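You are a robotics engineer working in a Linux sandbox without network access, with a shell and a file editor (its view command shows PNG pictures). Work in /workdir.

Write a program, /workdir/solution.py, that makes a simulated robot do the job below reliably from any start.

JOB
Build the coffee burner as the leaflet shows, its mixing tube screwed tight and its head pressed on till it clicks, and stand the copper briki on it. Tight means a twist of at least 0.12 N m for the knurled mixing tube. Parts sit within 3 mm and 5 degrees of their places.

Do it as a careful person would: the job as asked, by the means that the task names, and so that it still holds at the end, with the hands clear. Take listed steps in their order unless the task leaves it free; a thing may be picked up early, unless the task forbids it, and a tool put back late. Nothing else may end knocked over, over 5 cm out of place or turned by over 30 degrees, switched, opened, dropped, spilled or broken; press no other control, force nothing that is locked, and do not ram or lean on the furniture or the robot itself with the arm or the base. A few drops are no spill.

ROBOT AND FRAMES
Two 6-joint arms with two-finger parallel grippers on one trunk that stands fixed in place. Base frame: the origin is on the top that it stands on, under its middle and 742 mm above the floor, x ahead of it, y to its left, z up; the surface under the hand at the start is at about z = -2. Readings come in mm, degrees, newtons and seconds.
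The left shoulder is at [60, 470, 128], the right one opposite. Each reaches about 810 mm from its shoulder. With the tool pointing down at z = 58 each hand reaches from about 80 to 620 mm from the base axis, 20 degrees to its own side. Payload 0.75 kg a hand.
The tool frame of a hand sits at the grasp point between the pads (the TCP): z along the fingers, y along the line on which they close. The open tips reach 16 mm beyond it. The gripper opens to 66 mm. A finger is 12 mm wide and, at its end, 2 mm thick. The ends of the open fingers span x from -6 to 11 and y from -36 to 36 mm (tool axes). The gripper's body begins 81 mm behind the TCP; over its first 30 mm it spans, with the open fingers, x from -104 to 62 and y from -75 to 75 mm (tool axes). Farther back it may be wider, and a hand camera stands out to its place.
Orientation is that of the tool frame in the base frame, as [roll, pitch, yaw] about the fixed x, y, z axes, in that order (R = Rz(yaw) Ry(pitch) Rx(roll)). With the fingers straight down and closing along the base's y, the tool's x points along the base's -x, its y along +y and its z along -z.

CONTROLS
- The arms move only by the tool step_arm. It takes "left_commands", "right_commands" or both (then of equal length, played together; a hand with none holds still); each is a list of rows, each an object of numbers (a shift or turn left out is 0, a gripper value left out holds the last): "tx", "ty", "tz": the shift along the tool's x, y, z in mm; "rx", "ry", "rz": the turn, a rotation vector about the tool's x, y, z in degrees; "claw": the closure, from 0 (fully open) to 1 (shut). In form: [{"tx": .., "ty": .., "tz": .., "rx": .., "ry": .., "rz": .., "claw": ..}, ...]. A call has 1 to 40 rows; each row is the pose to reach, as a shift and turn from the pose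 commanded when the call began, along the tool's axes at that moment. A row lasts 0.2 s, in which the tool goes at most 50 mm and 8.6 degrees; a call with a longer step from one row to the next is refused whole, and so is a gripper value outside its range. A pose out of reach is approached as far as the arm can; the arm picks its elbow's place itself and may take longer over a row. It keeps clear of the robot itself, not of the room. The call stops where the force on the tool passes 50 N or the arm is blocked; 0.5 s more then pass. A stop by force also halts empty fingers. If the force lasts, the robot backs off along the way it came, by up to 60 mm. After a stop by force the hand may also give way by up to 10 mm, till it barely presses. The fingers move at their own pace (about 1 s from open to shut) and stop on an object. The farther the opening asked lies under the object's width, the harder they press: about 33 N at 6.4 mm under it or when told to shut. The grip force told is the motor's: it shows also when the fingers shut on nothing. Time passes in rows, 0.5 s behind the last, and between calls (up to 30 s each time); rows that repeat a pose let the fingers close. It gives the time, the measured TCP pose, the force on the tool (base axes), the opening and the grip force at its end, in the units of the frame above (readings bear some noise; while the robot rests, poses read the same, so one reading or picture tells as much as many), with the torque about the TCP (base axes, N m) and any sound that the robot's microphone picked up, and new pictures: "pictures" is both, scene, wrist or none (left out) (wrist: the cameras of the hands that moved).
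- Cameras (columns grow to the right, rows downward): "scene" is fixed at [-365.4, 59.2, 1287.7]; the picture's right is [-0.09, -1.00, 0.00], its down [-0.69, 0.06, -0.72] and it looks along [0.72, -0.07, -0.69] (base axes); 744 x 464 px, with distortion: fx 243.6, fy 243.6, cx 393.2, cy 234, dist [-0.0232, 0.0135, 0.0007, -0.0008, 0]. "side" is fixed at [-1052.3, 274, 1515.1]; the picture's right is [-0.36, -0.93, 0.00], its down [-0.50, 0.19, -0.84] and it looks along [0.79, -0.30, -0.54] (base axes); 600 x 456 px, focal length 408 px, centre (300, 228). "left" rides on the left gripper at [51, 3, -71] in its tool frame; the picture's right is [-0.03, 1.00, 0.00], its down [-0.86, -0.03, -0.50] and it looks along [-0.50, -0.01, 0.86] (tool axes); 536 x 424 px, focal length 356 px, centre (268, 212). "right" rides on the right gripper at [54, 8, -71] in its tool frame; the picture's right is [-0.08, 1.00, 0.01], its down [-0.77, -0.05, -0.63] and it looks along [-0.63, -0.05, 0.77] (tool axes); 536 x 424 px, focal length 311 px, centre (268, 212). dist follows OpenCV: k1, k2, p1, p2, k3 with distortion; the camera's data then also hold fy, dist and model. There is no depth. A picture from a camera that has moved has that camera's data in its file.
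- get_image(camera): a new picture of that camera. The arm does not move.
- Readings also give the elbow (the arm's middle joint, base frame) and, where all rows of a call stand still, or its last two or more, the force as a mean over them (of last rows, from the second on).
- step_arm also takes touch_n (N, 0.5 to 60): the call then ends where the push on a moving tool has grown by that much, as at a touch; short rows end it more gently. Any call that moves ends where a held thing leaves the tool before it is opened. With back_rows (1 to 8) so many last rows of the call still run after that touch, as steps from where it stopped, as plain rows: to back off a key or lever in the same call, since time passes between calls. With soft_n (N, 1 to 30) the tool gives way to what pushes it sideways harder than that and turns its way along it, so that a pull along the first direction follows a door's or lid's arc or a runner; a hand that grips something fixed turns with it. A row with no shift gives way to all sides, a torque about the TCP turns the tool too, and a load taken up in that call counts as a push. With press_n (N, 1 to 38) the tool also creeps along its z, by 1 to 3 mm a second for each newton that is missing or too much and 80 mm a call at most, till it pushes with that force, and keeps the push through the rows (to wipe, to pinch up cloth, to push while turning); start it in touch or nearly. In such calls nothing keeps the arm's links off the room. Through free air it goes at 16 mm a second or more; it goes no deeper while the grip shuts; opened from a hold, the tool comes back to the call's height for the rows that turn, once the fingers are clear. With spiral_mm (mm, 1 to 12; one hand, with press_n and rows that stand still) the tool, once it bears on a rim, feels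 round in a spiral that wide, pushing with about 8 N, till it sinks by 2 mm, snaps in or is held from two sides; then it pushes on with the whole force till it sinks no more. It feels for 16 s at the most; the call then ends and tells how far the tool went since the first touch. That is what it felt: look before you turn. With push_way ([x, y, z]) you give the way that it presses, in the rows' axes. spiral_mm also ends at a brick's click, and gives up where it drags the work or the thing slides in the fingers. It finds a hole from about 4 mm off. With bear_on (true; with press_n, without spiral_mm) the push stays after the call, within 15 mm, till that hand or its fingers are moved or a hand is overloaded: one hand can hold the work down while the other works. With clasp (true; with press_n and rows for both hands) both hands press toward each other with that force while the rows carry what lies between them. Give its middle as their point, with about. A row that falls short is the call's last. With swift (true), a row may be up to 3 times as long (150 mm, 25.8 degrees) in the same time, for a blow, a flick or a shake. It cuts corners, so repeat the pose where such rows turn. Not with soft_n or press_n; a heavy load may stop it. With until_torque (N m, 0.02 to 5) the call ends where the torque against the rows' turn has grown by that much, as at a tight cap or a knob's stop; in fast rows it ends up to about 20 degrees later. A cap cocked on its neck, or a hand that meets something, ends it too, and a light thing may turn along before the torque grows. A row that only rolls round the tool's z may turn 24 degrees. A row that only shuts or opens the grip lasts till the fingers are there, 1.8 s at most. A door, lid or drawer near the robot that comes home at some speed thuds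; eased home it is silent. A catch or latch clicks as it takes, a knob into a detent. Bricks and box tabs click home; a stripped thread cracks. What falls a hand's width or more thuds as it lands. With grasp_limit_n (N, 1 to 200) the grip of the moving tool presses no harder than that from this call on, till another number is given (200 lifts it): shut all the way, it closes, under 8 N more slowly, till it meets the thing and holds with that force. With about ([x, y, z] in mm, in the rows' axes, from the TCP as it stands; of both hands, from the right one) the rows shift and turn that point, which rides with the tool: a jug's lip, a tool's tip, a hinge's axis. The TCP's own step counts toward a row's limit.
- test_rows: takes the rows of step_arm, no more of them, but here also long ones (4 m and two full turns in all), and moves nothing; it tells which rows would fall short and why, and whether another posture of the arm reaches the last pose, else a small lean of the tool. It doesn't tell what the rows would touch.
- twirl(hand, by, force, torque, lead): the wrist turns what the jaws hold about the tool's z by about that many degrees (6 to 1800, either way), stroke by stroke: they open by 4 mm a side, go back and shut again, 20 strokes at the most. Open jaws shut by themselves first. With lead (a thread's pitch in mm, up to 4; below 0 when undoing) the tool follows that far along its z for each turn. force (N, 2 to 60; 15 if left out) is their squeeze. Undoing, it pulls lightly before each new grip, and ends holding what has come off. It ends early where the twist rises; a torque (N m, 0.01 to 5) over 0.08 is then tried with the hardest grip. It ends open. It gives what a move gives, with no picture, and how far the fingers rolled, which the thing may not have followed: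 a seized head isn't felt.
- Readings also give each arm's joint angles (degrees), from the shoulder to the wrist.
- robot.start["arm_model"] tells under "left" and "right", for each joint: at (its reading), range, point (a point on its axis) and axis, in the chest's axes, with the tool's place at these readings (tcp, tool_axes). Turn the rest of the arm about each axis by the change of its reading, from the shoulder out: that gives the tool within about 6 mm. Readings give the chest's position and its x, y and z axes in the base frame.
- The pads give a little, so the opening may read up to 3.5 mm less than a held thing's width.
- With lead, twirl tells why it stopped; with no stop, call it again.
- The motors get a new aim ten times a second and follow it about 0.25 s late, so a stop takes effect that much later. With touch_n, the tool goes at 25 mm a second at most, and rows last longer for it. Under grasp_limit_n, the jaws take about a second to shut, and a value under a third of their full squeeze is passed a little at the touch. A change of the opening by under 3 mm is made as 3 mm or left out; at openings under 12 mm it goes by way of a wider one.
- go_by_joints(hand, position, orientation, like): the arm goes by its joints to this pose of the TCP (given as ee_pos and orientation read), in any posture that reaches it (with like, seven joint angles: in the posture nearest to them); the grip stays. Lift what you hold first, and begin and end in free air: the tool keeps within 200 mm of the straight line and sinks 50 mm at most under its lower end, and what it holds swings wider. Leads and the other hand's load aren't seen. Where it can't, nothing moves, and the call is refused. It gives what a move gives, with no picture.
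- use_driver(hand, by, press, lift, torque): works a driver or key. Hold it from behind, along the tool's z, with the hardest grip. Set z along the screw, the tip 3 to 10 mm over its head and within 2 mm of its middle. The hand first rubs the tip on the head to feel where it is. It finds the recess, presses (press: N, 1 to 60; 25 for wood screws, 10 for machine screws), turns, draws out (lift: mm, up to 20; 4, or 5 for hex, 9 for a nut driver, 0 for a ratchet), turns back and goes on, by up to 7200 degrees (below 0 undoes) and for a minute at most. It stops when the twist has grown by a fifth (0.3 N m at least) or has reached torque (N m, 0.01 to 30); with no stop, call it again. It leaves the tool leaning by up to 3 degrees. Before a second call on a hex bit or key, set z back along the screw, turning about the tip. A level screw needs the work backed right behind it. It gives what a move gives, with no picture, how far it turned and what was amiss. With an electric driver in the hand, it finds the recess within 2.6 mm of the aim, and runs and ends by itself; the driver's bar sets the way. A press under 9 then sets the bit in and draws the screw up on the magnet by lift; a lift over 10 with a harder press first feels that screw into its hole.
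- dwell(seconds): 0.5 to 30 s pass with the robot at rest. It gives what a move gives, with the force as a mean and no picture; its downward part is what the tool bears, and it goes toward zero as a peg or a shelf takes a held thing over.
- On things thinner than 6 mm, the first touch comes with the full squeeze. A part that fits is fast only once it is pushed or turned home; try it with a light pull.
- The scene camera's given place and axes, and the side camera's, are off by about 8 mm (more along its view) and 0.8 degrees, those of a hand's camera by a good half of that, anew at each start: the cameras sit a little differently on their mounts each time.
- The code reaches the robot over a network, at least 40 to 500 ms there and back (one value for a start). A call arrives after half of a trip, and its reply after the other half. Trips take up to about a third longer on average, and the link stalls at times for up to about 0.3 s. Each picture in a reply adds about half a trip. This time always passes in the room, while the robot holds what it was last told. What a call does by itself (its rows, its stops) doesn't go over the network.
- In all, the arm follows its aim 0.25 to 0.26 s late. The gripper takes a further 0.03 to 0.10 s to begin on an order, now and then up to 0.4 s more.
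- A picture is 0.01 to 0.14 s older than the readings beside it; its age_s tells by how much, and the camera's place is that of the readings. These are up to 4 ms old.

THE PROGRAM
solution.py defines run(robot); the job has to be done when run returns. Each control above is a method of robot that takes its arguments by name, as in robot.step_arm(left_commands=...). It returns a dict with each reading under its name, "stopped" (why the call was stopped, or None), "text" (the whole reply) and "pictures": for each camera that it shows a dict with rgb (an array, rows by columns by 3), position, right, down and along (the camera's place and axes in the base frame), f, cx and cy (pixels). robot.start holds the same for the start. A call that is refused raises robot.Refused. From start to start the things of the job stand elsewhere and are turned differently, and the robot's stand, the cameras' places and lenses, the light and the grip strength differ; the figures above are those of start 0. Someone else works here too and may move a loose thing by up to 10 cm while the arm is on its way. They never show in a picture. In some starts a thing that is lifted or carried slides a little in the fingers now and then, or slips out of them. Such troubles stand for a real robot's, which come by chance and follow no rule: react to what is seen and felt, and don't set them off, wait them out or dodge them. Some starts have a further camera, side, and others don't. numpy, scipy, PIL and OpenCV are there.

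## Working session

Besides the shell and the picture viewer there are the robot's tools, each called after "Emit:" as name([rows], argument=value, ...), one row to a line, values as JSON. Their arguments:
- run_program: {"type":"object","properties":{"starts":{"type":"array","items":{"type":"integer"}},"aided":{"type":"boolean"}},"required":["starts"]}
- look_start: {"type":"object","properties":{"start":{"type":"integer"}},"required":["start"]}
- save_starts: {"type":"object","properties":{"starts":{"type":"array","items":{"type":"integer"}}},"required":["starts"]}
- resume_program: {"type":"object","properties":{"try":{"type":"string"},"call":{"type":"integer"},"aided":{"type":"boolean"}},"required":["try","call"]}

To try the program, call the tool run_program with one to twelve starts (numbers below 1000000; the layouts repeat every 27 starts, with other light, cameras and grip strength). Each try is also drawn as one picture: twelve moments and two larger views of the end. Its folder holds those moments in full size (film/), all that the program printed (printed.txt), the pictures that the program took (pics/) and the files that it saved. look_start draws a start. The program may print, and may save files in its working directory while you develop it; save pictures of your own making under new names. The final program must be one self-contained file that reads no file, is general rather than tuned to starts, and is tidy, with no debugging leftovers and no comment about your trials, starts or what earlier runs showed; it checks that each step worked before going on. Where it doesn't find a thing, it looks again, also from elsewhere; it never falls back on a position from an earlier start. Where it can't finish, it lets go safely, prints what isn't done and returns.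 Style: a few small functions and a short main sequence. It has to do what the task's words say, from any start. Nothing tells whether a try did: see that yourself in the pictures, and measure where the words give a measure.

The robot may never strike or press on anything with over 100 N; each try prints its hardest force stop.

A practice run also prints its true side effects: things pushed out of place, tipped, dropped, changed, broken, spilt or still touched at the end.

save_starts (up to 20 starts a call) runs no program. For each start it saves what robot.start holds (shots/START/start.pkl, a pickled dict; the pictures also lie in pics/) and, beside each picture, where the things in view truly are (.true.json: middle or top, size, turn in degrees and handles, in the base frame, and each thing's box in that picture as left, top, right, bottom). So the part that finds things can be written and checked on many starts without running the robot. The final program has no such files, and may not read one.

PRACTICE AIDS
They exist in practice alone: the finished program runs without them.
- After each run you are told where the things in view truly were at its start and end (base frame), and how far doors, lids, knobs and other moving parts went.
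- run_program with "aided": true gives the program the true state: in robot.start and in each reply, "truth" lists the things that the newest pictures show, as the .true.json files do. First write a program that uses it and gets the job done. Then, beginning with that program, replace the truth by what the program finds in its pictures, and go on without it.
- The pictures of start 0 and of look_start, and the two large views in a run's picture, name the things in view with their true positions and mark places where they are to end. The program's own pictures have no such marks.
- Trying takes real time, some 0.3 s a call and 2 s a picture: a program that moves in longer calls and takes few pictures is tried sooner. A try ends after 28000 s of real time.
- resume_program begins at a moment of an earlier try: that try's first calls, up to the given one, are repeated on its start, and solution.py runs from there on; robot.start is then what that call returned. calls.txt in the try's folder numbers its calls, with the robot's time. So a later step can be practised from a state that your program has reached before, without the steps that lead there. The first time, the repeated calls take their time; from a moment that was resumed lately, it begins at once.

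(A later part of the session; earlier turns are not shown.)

View /workdir/tmp/a.png

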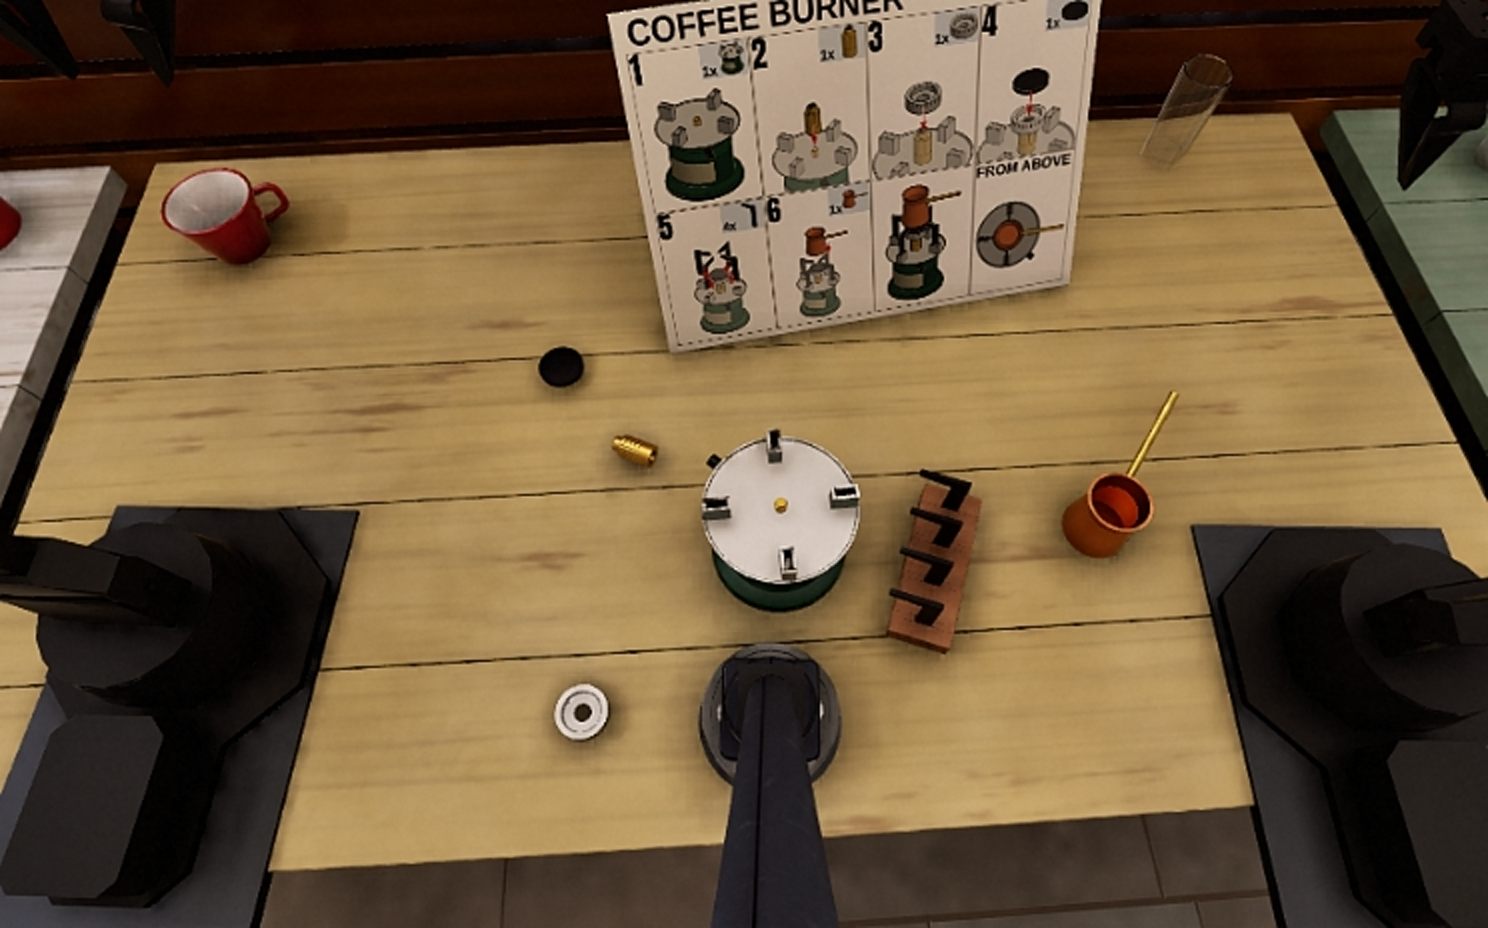

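```bash
cd /workdir; python3 -c "
import pickle, json, numpy as np
for i in range(40):
    s=pickle.load(open(f'shots/{i}/start.pkl','rb'))
    t=json.load(open(f'shots/{i}/pics/000_scene.true.json'))
    d={th['name']:th for th in t['things']}
    f=lambda n: '%4d,%4d,%4d'%(*d[n]['centre'][:2],d[n]['yaw']) if n in d else '      -       '
    p=s['pictures']['scene']
    print('%2d'%i,'S' if 'side' in s['pictures'] else ' ', '%5d'%p['position'][2],'f%3d'%p['f'],'sz',int(d['burner body']['size'][0]),'B',f('burner body'),'T',f('knurled mixing tube'),d.get('knurled mixing tube',{}).get('tilt'),'H',f('burner head')[:9],d.get('burner head',{}).get('tilt'),'C',f('flame cap')[:9],d.get('flame cap',{}).get('tilt'),'R',f('pot rest rack'),'K',f('copper briki'),'L',f('leaflet'))
"
python3 -c "
import cv2,numpy as np
for n,ids in enumerate([range(2,8),range(8,14)]):
    ims=[cv2.imread(f'/workdir/shots/{i}/pics/000_scene.png') for i in ids]
    cv2.imwrite(f'/workdir/tmp/m{n}.png',np.vstack([np.hstack(ims[k:k+2]) for k in (0,2,4)]))
"
```

```text
 0 S  1287 f243 sz 125 B  170,-102,   7 T   29, 266,-158 90 H   66, 114 0 C  162,  67 0 R  265,-431, -16 K  219,-239,  60 L       -       
 1 S   638 f399 sz 118 B  143,  -5,  97 T  228, 125,  69 90 H    2, 144 0 C  316, 202 0 R  125,-136,-107 K  198,-298, -31 L  470, -77, -77
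 2 S   637 f340 sz 132 B  158,  45,-148 T  311, 136, 157 90 H  170, 237 0 C  303, 230 0 R  179,-118, -84 K  333,-223, -53 L  481, 150, -93
 3 S   632 f383 sz 128 B  181,  -9, 176 T  222, 143, -74 90 H  255, 348 0 C  122, 243 0 R  148,-157,-107 K  137,-310,   6 L  462,-177,-101
 4 S   641 f369 sz 128 B  225,  34, -62 T  112, 174, 125 90 H   97, 327 0 C  191, 222 0 R   80,-169,-115 K  217,-337,  40 L  502,   7, -83
 5 S   633 f311 sz 117 B  184, -15,-154 T   55, 177,  19 90 H  258, 122 0 C   24,  93 0 R  238,-356,-164 K   61,-247,  -4 L       -       
 6 S   632 f367 sz 115 B  145,  99,  36 T   -4, -82, -26 90 H  200, 260 0 C  179, 398 0 R   95,-254, -39 K  223,-104,  21 L  454,  -8, -94
 7 S   638 f337 sz 120 B  185, 116, -77 T  330,  37,  28 90 H  314, 204 0 C  268, 411 0 R   63,-141, -89 K  211, -27, 163 L  489,  31, -98
 8 S  1408 f489 sz 128 B  283,-116,  99 T  176, 179,  34 90 H  119, -38 0 C  261,  44 0 R   74,-186,-109 K  269,-389, -57 L  494, -45, -80
 9 S   635 f334 sz 124 B  254,  60,  29 T   88,  26, -73 90 H   -3, 192 0 C  117, 201 0 R  311,-220,-175 K  166,-189,  13 L  513, -70, -95
10 S   642 f384 sz 117 B  238, 104, 135 T   86, -24, -56 90 H   75, 136 0 C   -6, 282 0 R  290,-251, 168 K  244,-104,  14 L  500,   8, -85
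11 S   636 f377 sz 116 B  213,  19,  29 T    6, 248, 160 90 H  214, 173 0 C  132, 262 0 R  242,-174, -54 K   47,-230,  88 L  479,  76,-100
12 S   645 f363 sz 126 B  225,-105,-170 T  252,  43,  19 90 H  157, 281 0 C  128,  55 0 R  269,-442, -89 K  149,-258, 175 L       -       
13 S   639 f332 sz 125 B  222, 117,  30 T  186, -33, -62 90 H   73,  58 0 C  126, 338 0 R  400,-280, -45 K  159,-159, 167 L  447,  84, -76
14 S   633 f395 sz 127 B  290,  -8, -73 T   27, 231,  73 90 H  136,  53 0 C  261, 146 0 R   96,-205, -38 K  242,-218,  81 L       -       
15 S   632 f404 sz 121 B  178, -80,  45 T  199,  86, 162 90 H   14, 129 0 C  -27, 216 0 R  188,-267,-117 K  214,-431,-129 L  442,-189,-100
16 S   646 f349 sz 134 B  297,  37, -48 T   85, 306,  -1 90 H  159,  73 0 C  143,  -2 0 R  318,-208, 101 K  259, -80,   0 L  515,  57, -94
17 S   632 f334 sz 126 B  223,  36,  31 T  121, 228,  89 90 H  196, 404 0 C  -12, 243 0 R  198,-337,-127 K  132,-177, 178 L  465,  52, -90
18 S   636 f400 sz 125 B  243,  49, 102 T  125, 130,  98 90 H   61, 293 0 C  214, 232 0 R  254, -97, -77 K  193,-254,  13 L  491,  72, -88
19 S   641 f317 sz 124 B  207,  38, 109 T  230,-129, 100 90 H  154, 271 0 C   35,  98 0 R   55,-114, -96 K  145,-316,   9 L  395,  94, -82
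20 S   637 f330 sz 125 B  167, 124, 127 T   58, 233,-144 90 H   25, 322 0 C  221, -16 0 R   83,-239, -61 K   31,-113,-176 L  437, -12, -89
21 S   632 f360 sz 121 B  159,   9, -82 T    9,  80, 156 90 H   89, 259 0 C  260, 188 0 R  266,-325,-118 K   96,-149,-164 L  497, 132, -78
22 S   639 f397 sz 132 B  163,   2,-112 T  178, 105,  58 90 H  126, 223 0 C  263, 230 0 R  214,-165, -80 K  315,-347,-138 L  443,  69,-100
23 S   632 f313 sz 127 B  215, -58,-103 T  204,  70,  -3 90 H  196, 201 0 C  -48, 111 0 R  210,-281, 121 K   11,-144, 171 L  483,  99, -79
24 S   634 f313 sz 122 B  146,  38, -99 T  241, 116,-108 90 H   13,-130 0 C  275, 301 0 R   96,-312,  84 K  121,-118,  26 L       -       
25 S   635 f390 sz 127 B  187, 122,-179 T  119, 358,-162 90 H  318, 315 0 C  318,-108 0 R  131,-293,-167 K  103,-112,  -2 L  515,  32, -97
26 S   636 f291 sz 133 B  260,  89,  48 T  283, 257, 152 90 H  187, 263 0 C   59, 319 0 R  280, -91, -94 K  230,-277, -52 L  529, 139, -93
27 S  1580 f289 sz 125 B  170,-102,   7 T   29, 266,-158 90 H   66, 114 0 C  162,  67 0 R  265,-431, -16 K  219,-239,  60 L  476,-108, -64
28 S   632 f343 sz 118 B  143,  -5,  97 T  228, 125,  69 90 H    2, 144 0 C  316, 202 0 R  125,-136,-107 K  198,-298, -31 L  470, -77, -77
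29 S   639 f406 sz 132 B  158,  45,-148 T  311, 136, 157 90 H  170, 237 0 C  303, 230 0 R  179,-118, -84 K  333,-223, -53 L  481, 150, -93
30 S   632 f402 sz 128 B  181,  -9, 176 T  222, 143, -74 90 H  255, 348 0 C  122, 243 0 R  148,-157,-107 K  137,-309,   6 L  462,-177,-101
31     636 f349 sz 128 B  225,  34, -61 T  112, 174, 125 90 H   97, 327 0 C  190, 222 0 R   80,-169,-115 K  218,-337,  40 L  502,   7, -83
32 S   634 f402 sz 117 B  184, -15,-154 T   55, 177,  19 90 H  258, 122 0 C   24,  93 0 R  238,-356,-164 K   61,-247,  -4 L       -       
33 S   632 f400 sz 115 B  145,  99,  36 T   -4, -82, -26 90 H  200, 260 0 C  179, 398 0 R   95,-254, -39 K  223,-104,  21 L  454,  -8, -94
34 S   637 f353 sz 120 B  185, 116, -77 T  330,  37,  28 90 H  314, 204 0 C  268, 411 0 R   63,-141, -89 K  211, -27, 163 L  489,  31, -98
35 S   636 f360 sz 128 B  283,-116,  99 T  176, 179,  34 90 H  119, -38 0 C  261,  44 0 R   74,-186,-109 K  269,-389, -57 L       -       
36 S   635 f323 sz 124 B  254,  60,  29 T   88,  26, -73 90 H   -3, 192 0 C  117, 201 0 R  311,-220,-175 K  166,-189,  13 L  513, -70, -95
37 S   638 f379 sz 117 B  238, 103, 135 T   86, -24, -56 90 H   75, 136 0 C   -6, 282 0 R  290,-251, 168 K  244,-104,  14 L  500,   8, -85
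38 S   635 f289 sz 116 B  213,  19,  29 T    6, 248, 160 90 H  214, 173 0 C  132, 262 0 R  242,-174, -54 K   47,-230,  88 L  479,  76,-100
39 S   645 f315 sz 126 B  225,-105,-170 T  252,  43,  19 90 H  157, 281 0 C  128,  55 0 R  269,-442, -89 K  149,-258, 175 L       -       
```

View /workdir/tmp/m0.png

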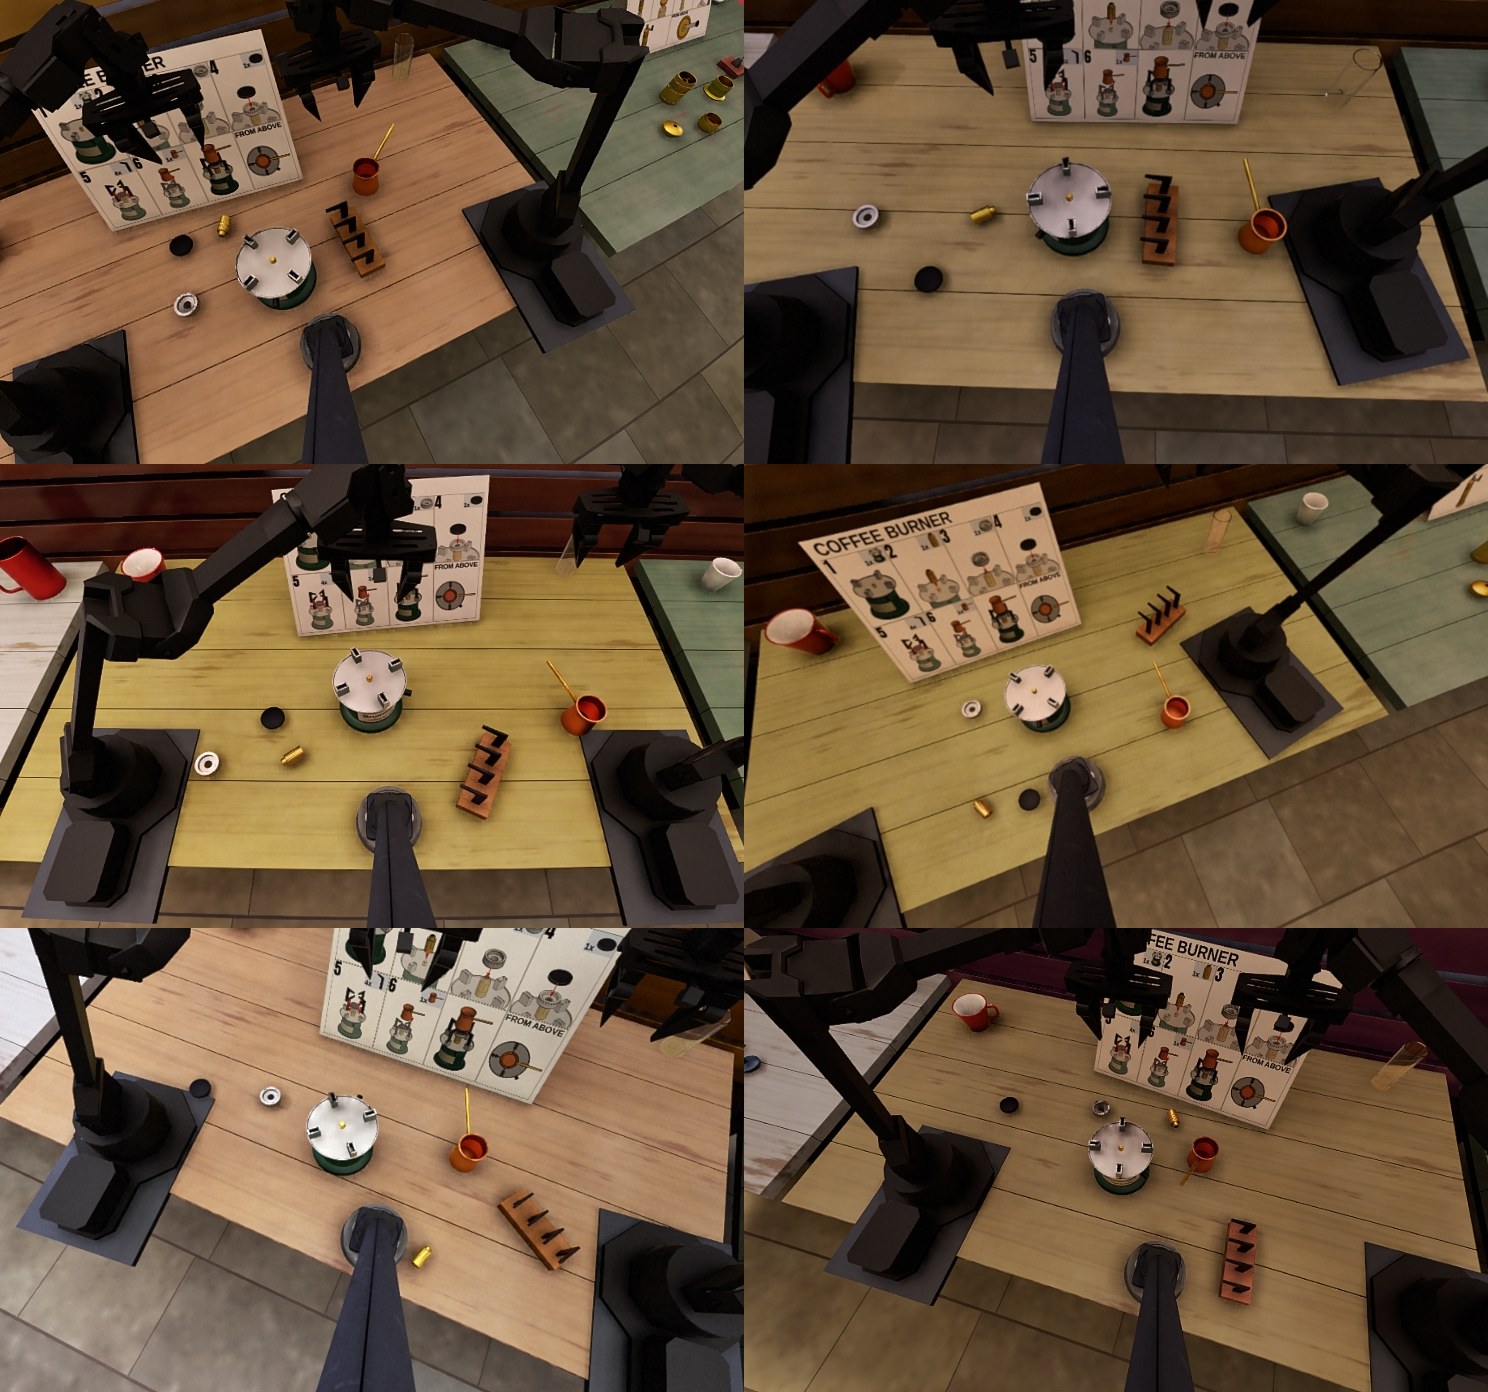

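View /workdir/runs/003_start1/pics/000_side.png

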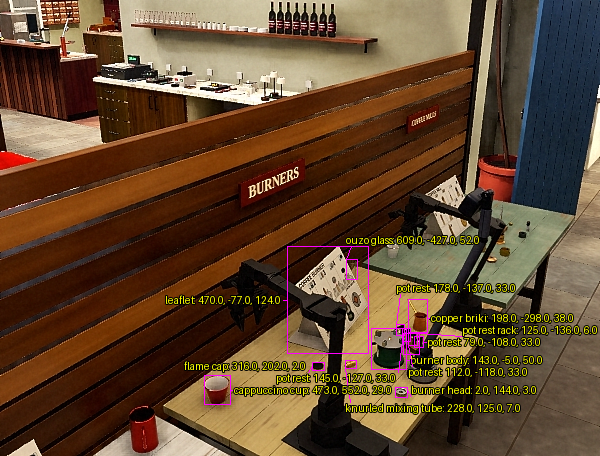

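```bash
cd /workdir; cat > solution.py <<'EOF'
import numpy as np, pickle, os, time
from scipy.spatial.transform import Rotation as Rot

def pose(r, h):
    return np.array(r[h+'_ee_pos'], float), Rot.from_euler('xyz', r[h+'_orientation'], degrees=True).as_matrix()

def down(yaw, pitch=0):
    return (Rot.from_euler('z', yaw, degrees=True)*Rot.from_euler('y', 180+pitch, degrees=True)).as_matrix()

def run(robot):
    print([a for a in dir(robot) if not a.startswith('_')])
    r = robot.start
    print(r.keys())
    print(r['truth'])
    cmd = {}
    for h, p, yaw in (('left', [250, 300, 250], -60), ('right', [300, -400, 250], 30)):
        R = down(yaw)
        r = robot.go_by_joints(hand=h, position=p, orientation=list(Rot.from_matrix(R).as_euler('xyz', degrees=True)))
        print(r['text']); print(r.keys())
        cmd[h] = (np.array(p, float), R)
    def move(h, p, R, pic='wrist', **kw):
        p0, R0 = cmd[h]
        d = R0.T @ (np.array(p)-p0); w = Rot.from_matrix(R0.T@R).as_rotvec(degrees=True)
        n = int(max(1, np.ceil(np.linalg.norm(d)/30), np.ceil(np.linalg.norm(w)/8)))
        rows = [dict(zip(('tx','ty','tz','rx','ry','rz'), map(float, np.r_[d, w]*(i+1)/n))) for i in range(n)]
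        rows += [rows[-1]]*2
        t = robot.test_rows(**{h+'_commands': rows})
        print('TEST', t)
        r = robot.step_arm(**{h+'_commands': rows}, pictures=pic, **kw)
        cmd[h] = (np.array(p, float), R)
        pm, Rm = pose(r, h)
        print(h, 'cmd', p, 'err', (pm-p).round(1), Rot.from_matrix(Rm@R.T).as_rotvec(degrees=True).round(1), r['stopped'], r['time'], r[h+'_force'], r[h+'_joint angles'])
        return r
    r = move('left', [228, 150, 120], down(-60, 25))
    print(r['text']); print(r['truth'])
    move('left', [228, 125, 45], down(-21, 0))
    move('left', [228, 140, 40], down(-111, -20))
    move('left', [228, 140, 100], down(-60, 0))
    move('left', [316, 202, 40], down(-60, 0))
    move('left', [296, 232, 30], down(-60, -30))
    move('left', [200, 200, 120], down(-90, 0))
    move('left', [2, 150, 120], down(-90, 0))
    move('left', [2, 144, 40], down(-90, 0))
    move('left', [2, 175, 30], down(-90, -30))
    move('left', [100, 150, 200], down(-80, 0))
    move('left', [143, -5, 200], down(-80, 10))
    move('left', [143, -5, 135], down(-80, 0))
    move('left', [140, 40, 135], down(-80, -30))
    move('left', [135, 90, 80], down(-80, -50))
    move('left', [200, 200, 220], down(-50, -10))
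    move('left', [300, 10, 160], down(-5, -45))
    move('left', [250, 300, 250], down(-60, 0))
    move('right', [198, -298, 160], down(50, 0))
    move('right', [125, -136, 160], down(73, 0))
    move('right', [112, -118, 100], down(73, 0))
    move('right', [125, -136, 140], down(0, 0))
    move('right', [100, -136, 100], down(-17, -10))
    move('right', [200, -136, 200], down(13, -20))
    move('right', [325, -150, 160], down(13, -45))
    move('right', [310, -150, 90], down(13, -45))
    move('right', [310, -150, 200], down(13, -20))
    move('right', [300, -400, 250], down(30, 0), pic='both')
EOF
```

```text
(no output)
```

Emit:
run_program(starts=[1], aided=true)

```text
start 1: the program ran to its end; ended at 87 s after 58 calls; force stops 0; side effects: none; picture: runs/004_start1/film.png
truly, at the start (base frame, mm): burner body middle [143.0, -5.0, 50.0], turned 97.0 degrees; flame cap middle [316.0, 202.0, 2.0], turned -67.0 degrees; pot rest middle [79.0, -108.0, 33.0], turned -107.0 degrees; pot rest middle [112.0, -118.0, 33.0], turned -107.0 degrees; pot rest middle [145.0, -127.0, 33.0], turned -107.0 degrees; pot rest middle [178.0, -137.0, 33.0], turned -107.0 degrees; copper briki middle [198.0, -298.0, 38.0], turned -31.0 degrees; knurled mixing tube middle [228.0, 125.0, 7.0], turned 69.0 degrees; burner head middle [2.0, 144.0, 3.0], turned 170.0 degrees; cappuccino cup middle [473.0, 552.0, 29.0], turned -58.0 degrees; ouzo glass middle [609.0, -427.0, 52.0], turned -19.0 degrees; leaflet middle [470.0, -77.0, 124.0], turned -77.0 degrees; pot rest rack middle [125.0, -136.0, 6.0], turned -107.0 degrees
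truly, at the end (base frame, mm): burner body middle [143.0, -5.0, 50.0], turned 97.0 degrees; flame cap middle [316.0, 202.0, 2.0], turned -67.0 degrees; pot rest middle [79.0, -108.0, 33.0], turned -107.0 degrees; pot rest middle [112.0, -118.0, 33.0], turned -107.0 degrees; pot rest middle [145.0, -127.0, 33.0], turned -107.0 degrees; pot rest middle [178.0, -137.0, 33.0], turned -107.0 degrees; copper briki middle [198.0, -298.0, 38.0], turned -31.0 degrees; knurled mixing tube middle [228.0, 125.0, 7.0], turned 69.0 degrees; burner head middle [2.0, 144.0, 3.0], turned 170.0 degrees; ouzo glass middle [609.0, -427.0, 52.0], turned -19.0 degrees; pot rest rack middle [125.0, -136.0, 6.0], turned -107.0 degrees; leaflet middle [470.0, -77.0, 124.0], turned -77.0 degrees; cappuccino cup middle [473.0, 552.0, 29.0], turned -58.0 degrees
 [-4.0, 16.0]}, {'name': 'ouzo glass', 'centre': [609.0, -427.0, 52.0], 'size': [50.0, 50.0, 111.0], 'yaw': -19.0, 'tilt': 0, 'foot_top_z': [-4.0, 107.0]}, {'name': 'cappuccino cup', 'centre': [473.0, 552.0, 29.0], 'size': [107.0, 86.0, 65.0], 'yaw': -58.0, 'tilt': 0, 'foot_top_z': [-4.0, 61.0]}], 'pictures': {}}
right cmd [310, -150, 200] err [ -4.4  -2.2 -10.5] [-1.1  0.9  0.3] None 82.5 [-3.0, -3.2, -3.0] [59.2, 0.0, 0.0, 99.4, -15.1, 68.4, 49.8]
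TEST {'stopped': None, 'text': 'every row is in reach', 'every row is in reach': '', 'truth': [{'name': 'burner body', 'centre': [143.0, -5.0, 50.0], 'size': [118.0, 118.0, 107.0], 'yaw': 97.0, 'tilt': 0, 'foot_top_z': [-4.0, 103.0]}, {'name': 'flame cap', 'centre': [316.0, 202.0, 2.0], 'size': [42.0, 42.0, 12.0], 'yaw': -67.0, 'tilt': 0, 'foot_top_z': [-4.0, 8.0]}, {'name': 'pot rest', 'centre': [79.0, -108.0, 33.0], 'size': [41.0, 4.0, 65.0], 'yaw': -107.0, 'tilt': 0, 'foot_top_z': [1.0, 66.0]}, {'name': 'pot rest', 'centre': [112.0, -118.0, 33.0], 'size': [41.0, 4.0, 65.0], 'yaw': -107.0, 'tilt': 0, 'foot_top_z': [1.0, 66.0]}, {'name': 'pot rest', 'centre': [145.0, -127.0, 33.0], 'size': [41.0, 4.0, 65.0], 'yaw': -107.0, 'tilt': 0, 'foot_top_z': [1.0, 66.0]}, {'name': 'pot rest', 'centre': [178.0, -137.0, 33.0], 'size': [41.0, 4.0, 65.0], 'yaw': -107.0, 'tilt': 0, 'foot_top_z': [1.0, 66.0]}, {'name': 'copper briki', 'centre': [198.0, -298.0, 38.0], 'size': [132.0, 55.0, 83.0], 'yaw': -31.0, 'tilt': 0, 'foot_top_z': [-4.0, 79.0]}, {'name': 'knurled mixing tube', 'centre': [228.0, 125.0, 7.0], 'size': [21.0, 21.0, 38.0], 'yaw': 69.0, 'tilt': 90, 'foot_top_z': [-4.0, 17.0]}, {'name': 'burner head', 'centre': [2.0, 144.0, 3.0], 'size': [40.0, 40.0, 14.0], 'yaw': 170.0, 'tilt': 0, 'foot_top_z': [-4.0, 10.0]}, {'name': 'leaflet', 'centre': [470.0, -77.0, 124.0], 'size': [406.0, 186.0, 256.0], 'yaw': -77.0, 'tilt': 0, 'foot_top_z': [-4.0, 252.0]}, {'name': 'pot rest rack', 'centre': [125.0, -136.0, 6.0], 'size': [50.0, 134.0, 20.0], 'yaw': -107.0, 'tilt': 0, 'foot_top_z': [-4.0, 16.0]}, {'name': 'cappuccino cup', 'centre': [473.0, 552.0, 29.0], 'size': [107.0, 86.0, 65.0], 'yaw': -58.0, 'tilt': 0, 'foot_top_z': [-4.0, 61.0]}, {'name': 'ouzo glass', 'centre': [609.0, -427.0,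 52.0], 'size': [50.0, 50.0, 111.0], 'yaw': -19.0, 'tilt': 0, 'foot_top_z': [-4.0, 107.0]}], 'pictures': {}}
right cmd [300, -400, 250] err [-1.2  0.3 -9.5] [-0.5  1.8 -0.3] None 86.1 [-0.7, 1.5, -3.3] [16.4, -19.5, 0.0, 107.7, 0.0, 93.7, -13.3]
```

```bash
cd /workdir/runs/004_start1; ls . pics film | head -150 | tr '\n' ' '; grep -v "^TEST {'stopped': None, 'text': 'every row" printed.txt | cut -c1-330 | grep -v "^\[{'name"; head -5 calls.txt | cut -c1-300
```

```text
.: calls.txt film film.png pics printed.txt solution.py  film: 00_0s.png 01_6s.png 02_19s.png 03_25s.png 04_36s.png 05_42s.png 06_53s.png 07_60s.png 08_72s.png 09_77s.png 10_86s.png 11_87s.png  pics: 000_left.json 000_left.png 000_right.json 000_right.png 000_scene.json 000_scene.png 000_side.json 000_side.png 004_left.json 004_left.png 007_left.json 007_left.png 009_left.json 009_left.png 012_left.json 012_left.png 014_left.json 014_left.png 017_left.json 017_left.png 019_left.json 019_left.png 022_left.json 022_left.png 024_left.json 024_left.png 027_left.json 027_left.png 029_left.json 029_left.png 032_left.json 032_left.png 034_left.json 034_left.png 037_left.json 037_left.png 039_left.json 039_left.png 042_left.json 042_left.png 044_left.json 044_left.png 047_left.json 047_left.png 049_right.json 049_right.png 052_right.json 052_right.png 054_right.json 054_right.png 057_right.json 057_right.png 059_right.json 059_right.png 062_right.json 062_right.png 064_right.json 064_right.png 067_right.json 067_right.png 069_right.json 069_right.png 072_right.json 072_right.png 072_scene.json 072_scene.png ['Refused', 'start']
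dict_keys(['stopped', 'text', 'time', 'left_ee_pos', 'left_orientation', 'left_force', 'left_ft_torque', 'left_gripper_width', 'left_grip_force', 'left_joint angles', 'left_elbow', 'right_ee_pos', 'right_orientation', 'right_force', 'right_ft_torque', 'right_gripper_width', 'right_grip_force', 'right_joint angles', 'right_elbow'
time: 1.7
left_ee_pos: [251.6, 299.3, 245.5]
left_orientation: [-179.8, -1.1, 120.6]
left_force: [2.2, -3.5, 1.4]
left_ft_torque: [-0.02, 0.0, 0.06]
left_gripper_width: 66.0
left_grip_force: 0.0
left_joint angles: [41.8, -18.6, 0.0, 106.0, -0.1, 93.8, -17.7]
left_elbow: [31.1, 496.1, 431.1]
right_ee_pos: [304.4, -431.1, 281.6]
right_orientation: [-179.8, -1.0, -180.0]
right_force: [1.4, 0.3, 0.3]
right_ft_torque: [0.04, 0.03, 0.07]
right_gripper_width: 66.0
right_grip_force: 0.0
right_joint angles: [9.0, -19.6, 0.0, 99.9, 0.0, 100.8, 8.9]
right_elbow: [15.9, -477.1, 431.0]
chest position: [-0.1, 0.0, 127.8]
chest axes: [[1.0, 0.0, 0.0], [0.0, 1.0, 0.0], [0.0, 0.0, 1.0]]
head pan, tilt: [1.4, 62.9]
dict_keys(['stopped', 'text', 'time', 'left_ee_pos', 'left_orientation', 'left_force', 'left_ft_torque', 'left_gripper_width', 'left_grip_force', 'left_joint angles', 'left_elbow', 'right_ee_pos', 'right_orientation', 'right_force', 'right_ft_torque', 'right_gripper_width', 'right_grip_force', 'right_joint angles', 'right_elbow'
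time: 3.1
left_ee_pos: [251.3, 299.4, 245.5]
left_orientation: [-179.7, -1.1, 120.3]
left_force: [2.4, -2.0, 0.7]
left_ft_torque: [-0.05, -0.07, 0.07]
left_gripper_width: 66.0
left_grip_force: 0.1
left_joint angles: [41.8, -18.6, 0.0, 106.0, -0.1, 93.9, -18.0]
left_elbow: [31.1, 496.1, 431.1]
right_ee_pos: [301.6, -401.1, 245.9]
right_orientation: [179.8, -0.9, -150.9]
right_force: [4.7, 1.5, 2.5]
right_ft_torque: [0.02, 0.03, -0.1]
right_gripper_width: 66.0
right_grip_force: 0.1
right_joint angles: [15.9, -19.7, 0.0, 106.8, 0.0, 93.9, -13.2]
right_elbow: [17.2, -481.9, 431.0]
chest position: [-0.1, 0.0, 127.8]
chest axes: [[1.0, 0.0, 0.0], [0.0, 1.0, 0.0], [0.0, 0.0, 1.0]]
head pan, tilt: [1.4, 62.9]
dict_keys(['stopped', 'text', 'time', 'left_ee_pos', 'left_orientation', 'left_force', 'left_ft_torque', 'left_gripper_width', 'left_grip_force', 'left_joint angles', 'left_elbow', 'right_ee_pos', 'right_orientation', 'right_force', 'right_ft_torque', 'right_gripper_width', 'right_grip_force', 'right_joint angles', 'right_elbow'
left cmd [228, 150, 120] err [-0.7  3.9 -5.3] [ 0.9  0.2 -0. ] None 6.1 [-2.9, 6.3, -0.3] [61.8, 20.4, 0.0, 88.0, 0.6, 97.6, 1.7]
time: 6.1
left_ee_pos: [227.3, 153.9, 114.7]
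left_orientation: [179.7, -25.9, 120.1]
left_force: [-2.9, 6.3, -0.3]
left_mean force: [-2.42, 5.36, -1.12]
left_ft_torque: [-0.07, 0.0, -0.1]
left_gripper_width: 66.0
left_grip_force: 0.0
left_joint angles: [61.8, 20.4, 0.0, 88.0, 0.6, 97.6, 1.7]
left_elbow: [135.9, 329.0, 389.0]
right_ee_pos: [301.6, -400.9, 245.7]
right_orientation: [179.9, -0.9, -150.7]
right_force: [4.1, 0.6, 3.0]
right_mean force: [3.78, 0.66, 2.56]
right_ft_torque: [0.03, 0.04, -0.09]
right_gripper_width: 66.0
right_grip_force: 0.1
right_joint angles: [16.1, -19.7, 0.0, 106.9, -0.1, 93.8, -13.3]
right_elbow: [17.0, -483.0, 430.9]
left joints allow a turn about the tool's z of: [170.0, -170.0]
chest position: [-0.1, 0.0, 127.8]
chest axes: [[1.0, 0.0, 0.0], [0.0, 1.0, 0.0], [0.0, 0.0, 1.0]]
head pan, tilt: [1.4, 62.9]
left cmd [228, 125, 45] err [ -1.2   3.1 -10.5] [ 1.5  0.8 -0. ] None 9.1 [3.0, -5.5, -1.9] [63.9, 15.4, 0.0, 108.4, 0.1, 57.8, 42.9]
left cmd [228, 140, 40] err [-2.5  1.8 -8.2] [1.1 0.7 0.1] None 13.3 [3.6, -5.0, -2.0] [54.4, 8.3, 0.0, 122.4, 25.1, 42.1, -74.1]
left cmd [228, 140, 100] err [-1.4  5.3 -5.8] [1.2 0.6 0.1] None 16.5 [-1.2, 6.1, -0.4] [62.8, 7.2, 0.0, 107.3, 0.0, 66.9, 2.9]
left cmd [316, 202, 40] err [-2.2  0.7 -2. ] [0.6 0.4 0.4] None 19.4 [-0.8, -0.3, 2.2] [46.5, 12.7, 0.0, 111.9, -0.1, 56.2, -13.0]
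left cmd [296, 232, 30] err [-3.4  0.8 -6.1] [0.8 1.3 0. ] None 22.0 [3.7, -4.6, -0.8] [39.4, -1.9, 0.0, 142.1, 39.4, 16.5, -56.2]
left cmd [200, 200, 120] err [-1.9  5.7 -5.1] [0.8 0.7 0.4] None 25.0 [-2.5, 4.5, -1.2] [62.2, -6.4, 0.0, 119.6, 0.2, 67.8, -27.5]
left cmd [2, 150, 120] err [ 1.7  6.  -5.8] [ 1.  -0.1 -0.3] None 28.2 [0.9, 4.8, -2.0] [100.1, -2.6, 0.0, 115.4, 0.1, 68.2, 9.8]
left cmd [2, 144, 40] err [ 0.1  1.2 -1.1] [ 0.2 -0.  -0.2] None 30.6 [-1.4, -0.7, 2.5] [100.1, 6.2, 0.0, 121.0, 0.1, 53.1, 9.8]
left cmd [2, 175, 30] err [ 2.   2.2 -4.9] [ 1.  -0.4  0.2] None 33.3 [-0.5, -4.1, -1.9] [106.5, -8.2, 0.0, 149.3, -37.6, 13.9, 51.3]
left cmd [100, 150, 200] err [-0.8  3.6 -6.8] [0.9 0.2 0.1] None 36.5 [-0.6, 5.0, -2.0] [82.9, -6.6, 0.0, 104.2, 0.0, 83.4, 3.0]
left cmd [143, -5, 200] err [-3.3  0.8 -8.5] [1.4 0.2 0.3] None 39.5 [-1.8, 11.8, -3.7] [80.4, 36.1, 0.0, 44.0, 0.1, 111.4, 0.6]
left cmd [143, -5, 135] err [ -2.2   0.7 -16.2] [ 2.1  0.5 -0.1] None 41.9 [1.2, -10.0, 0.9] [80.3, 27.8, 0.0, 71.3, 0.1, 83.1, 0.2]
left cmd [140, 40, 135] err [ -1.4   1.9 -11.9] [ 1.6  0.5 -0.1] None 44.5 [0.1, -6.3, -0.4] [79.3, 1.8, 0.0, 113.2, 0.8, 36.7, -1.3]
TEST {'stopped': None, 'text': "left hand would fall short: row 3, 4, 5 (row 3: the arm can't take that pose from this posture; short by 17.0 mm and 5.0 degrees; another posture of the arm reaches the last pose)", 'left hand would fall short': "row 3, 4, 5 (row 3: the arm can't take that pose from this posture; short by 17.0 mm 
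left cmd [135, 90, 80] err [-2.  -8.8  3.3] [ 5.7  0.7 -0.3] None 46.5 [1.1, -5.5, -1.4] [79.0, -4.2, 0.0, 137.4, 16.1, 2.7, -17.3]
left cmd [200, 200, 220] err [ -1.5 -18.6  10.9] [ 5.   1.2 -0.5] None 49.9 [-1.1, 4.1, -2.7] [66.7, -10.5, 0.0, 101.3, -3.7, 84.7, 16.2]
left cmd [300, 10, 160] err [  1.3 -12.9  -7.4] [5.5 1.4 0.2] None 53.3 [-0.7, 8.4, -1.1] [77.6, 28.0, 0.0, 74.9, -44.7, 72.7, 82.8]
left cmd [250, 300, 250] err [  2.2 -23.6  15.5] [5.4 2.  0.1] None 57.3 [-0.5, -0.7, -1.9] [46.8, -12.6, 0.0, 96.8, -2.3, 101.2, -13.5]
right cmd [198, -298, 160] err [ 0.5 -0.9 -0.2] [-0.2  0.1  0.1] None 60.3 [1.5, -0.2, 2.8] [51.1, -24.8, 0.0, 127.5, 0.0, 77.6, 0.9]
right cmd [125, -136, 160] err [-1.2 -4.2 -6.5] [-1.2  0.3 -0.4] None 63.3 [-0.6, -3.0, -1.5] [79.0, -1.8, 0.0, 106.6, 0.1, 76.4, 6.4]
right cmd [112, -118, 100] err [ 3.  -1.3 -2. ] [-0.2  0.2 -0. ] None 65.7 [0.9, 1.2, 2.6] [81.0, 4.5, 0.0, 110.1, 0.1, 65.7, 7.9]
right cmd [125, -136, 140] err [ -1.9  -4.2 -12.1] [-2.1  0.5  0.5] None 69.5 [0.7, 0.1, -2.4] [79.1, 0.2, 0.0, 109.3, 0.2, 72.6, 78.5]
right cmd [100, -136, 100] err [ 0.8 -1.5 -1.8] [-0.3  0.1 -0.2] None 71.9 [0.0, 1.7, 1.8] [88.6, 2.7, 0.0, 113.0, -10.3, 67.7, 109.9]
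right cmd [200, -136, 200] err [ -3.3  -1.5 -13.7] [-2.2  0.8 -0.1] None 74.7 [-0.1, -1.1, -3.8] [77.3, -4.1, 0.0, 104.9, -18.4, 73.5, 68.5]
right cmd [325, -150, 160] err [-2.9 -0.5 -3.9] [-0.4  0.5  0.4] None 77.5 [0.6, 1.0, 2.9] [66.4, -2.7, 0.0, 118.8, -50.7, 46.4, 83.4]
right cmd [310, -150, 90] err [ 1.  -3.1 -2.1] [-0.2  0.4 -0.2] None 79.9 [1.0, 0.3, 3.1] [68.3, 3.7, 0.0, 126.4, -63.3, 40.4, 102.6]
right cmd [310, -150, 200] err [ -4.4  -2.2 -10.5] [-1.1  0.9  0.3] None 82.5 [-3.0, -3.2, -3.0] [59.2, 0.0, 0.0, 99.4, -15.1, 68.4, 49.8]
right cmd [300, -400, 250] err [-1.2  0.3 -9.5] [-0.5  1.8 -0.3] None 86.1 [-0.7, 1.5, -3.3] [16.4, -19.5, 0.0, 107.7, 0.0, 93.7, -13.3]
1 1.7 s go_by_joints
2 3.1 s go_by_joints
3 3.4 s test_rows
4 6.1 s step_arm
5 6.7 s test_rows
```

```bash
cd /workdir; cat > mont.py <<'EOF'
#!/usr/bin/env python3
"""mont.py out cols scale files...  (file may be path@x0,y0,x1,y1)"""
import sys, cv2, numpy as np, os
def mont(ims, cols):
    h=max(i.shape[0] for i in ims); w=max(i.shape[1] for i in ims)
    ims=[np.pad(i,((0,h-i.shape[0]),(0,w-i.shape[1]),(0,0))) for i in ims]
    while len(ims)%cols: ims.append(np.zeros_like(ims[0]))
    return np.vstack([np.hstack(ims[k:k+cols]) for k in range(0,len(ims),cols)])
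if __name__=='__main__':
    out,cols,sc=sys.argv[1],int(sys.argv[2]),float(sys.argv[3]); ims=[]
    g=float(os.environ.get('GAMMA',1))
    for f in sys.argv[4:]:
        p,_,b=f.partition('@'); im=cv2.imread(p)
        if b: x0,y0,x1,y1=map(int,b.split(',')); im=im[y0:y1,x0:x1]
        if g!=1: im=(255*(im/255.)**g).astype(np.uint8)
        im=cv2.resize(im,None,fx=sc,fy=sc,interpolation=cv2.INTER_CUBIC if sc>1 else cv2.INTER_AREA)
        cv2.putText(im,os.path.basename(p)[:-4],(3,14),0,0.5,(0,255,0),1); ims.append(im)
    cv2.imwrite(out,mont(ims,cols))
EOF
chmod +x mont.py; P=runs/004_start1/pics; ./mont.py tmp/a.png 3 1 $P/0{07,09,14,17,22,24,29,32,34}_left.png;  ./mont.py tmp/b.png 3 1 $P/0{37,42}_left.png $P/0{49,52,54,57,59,64,67}_right.png
```

```text
(no output)
```

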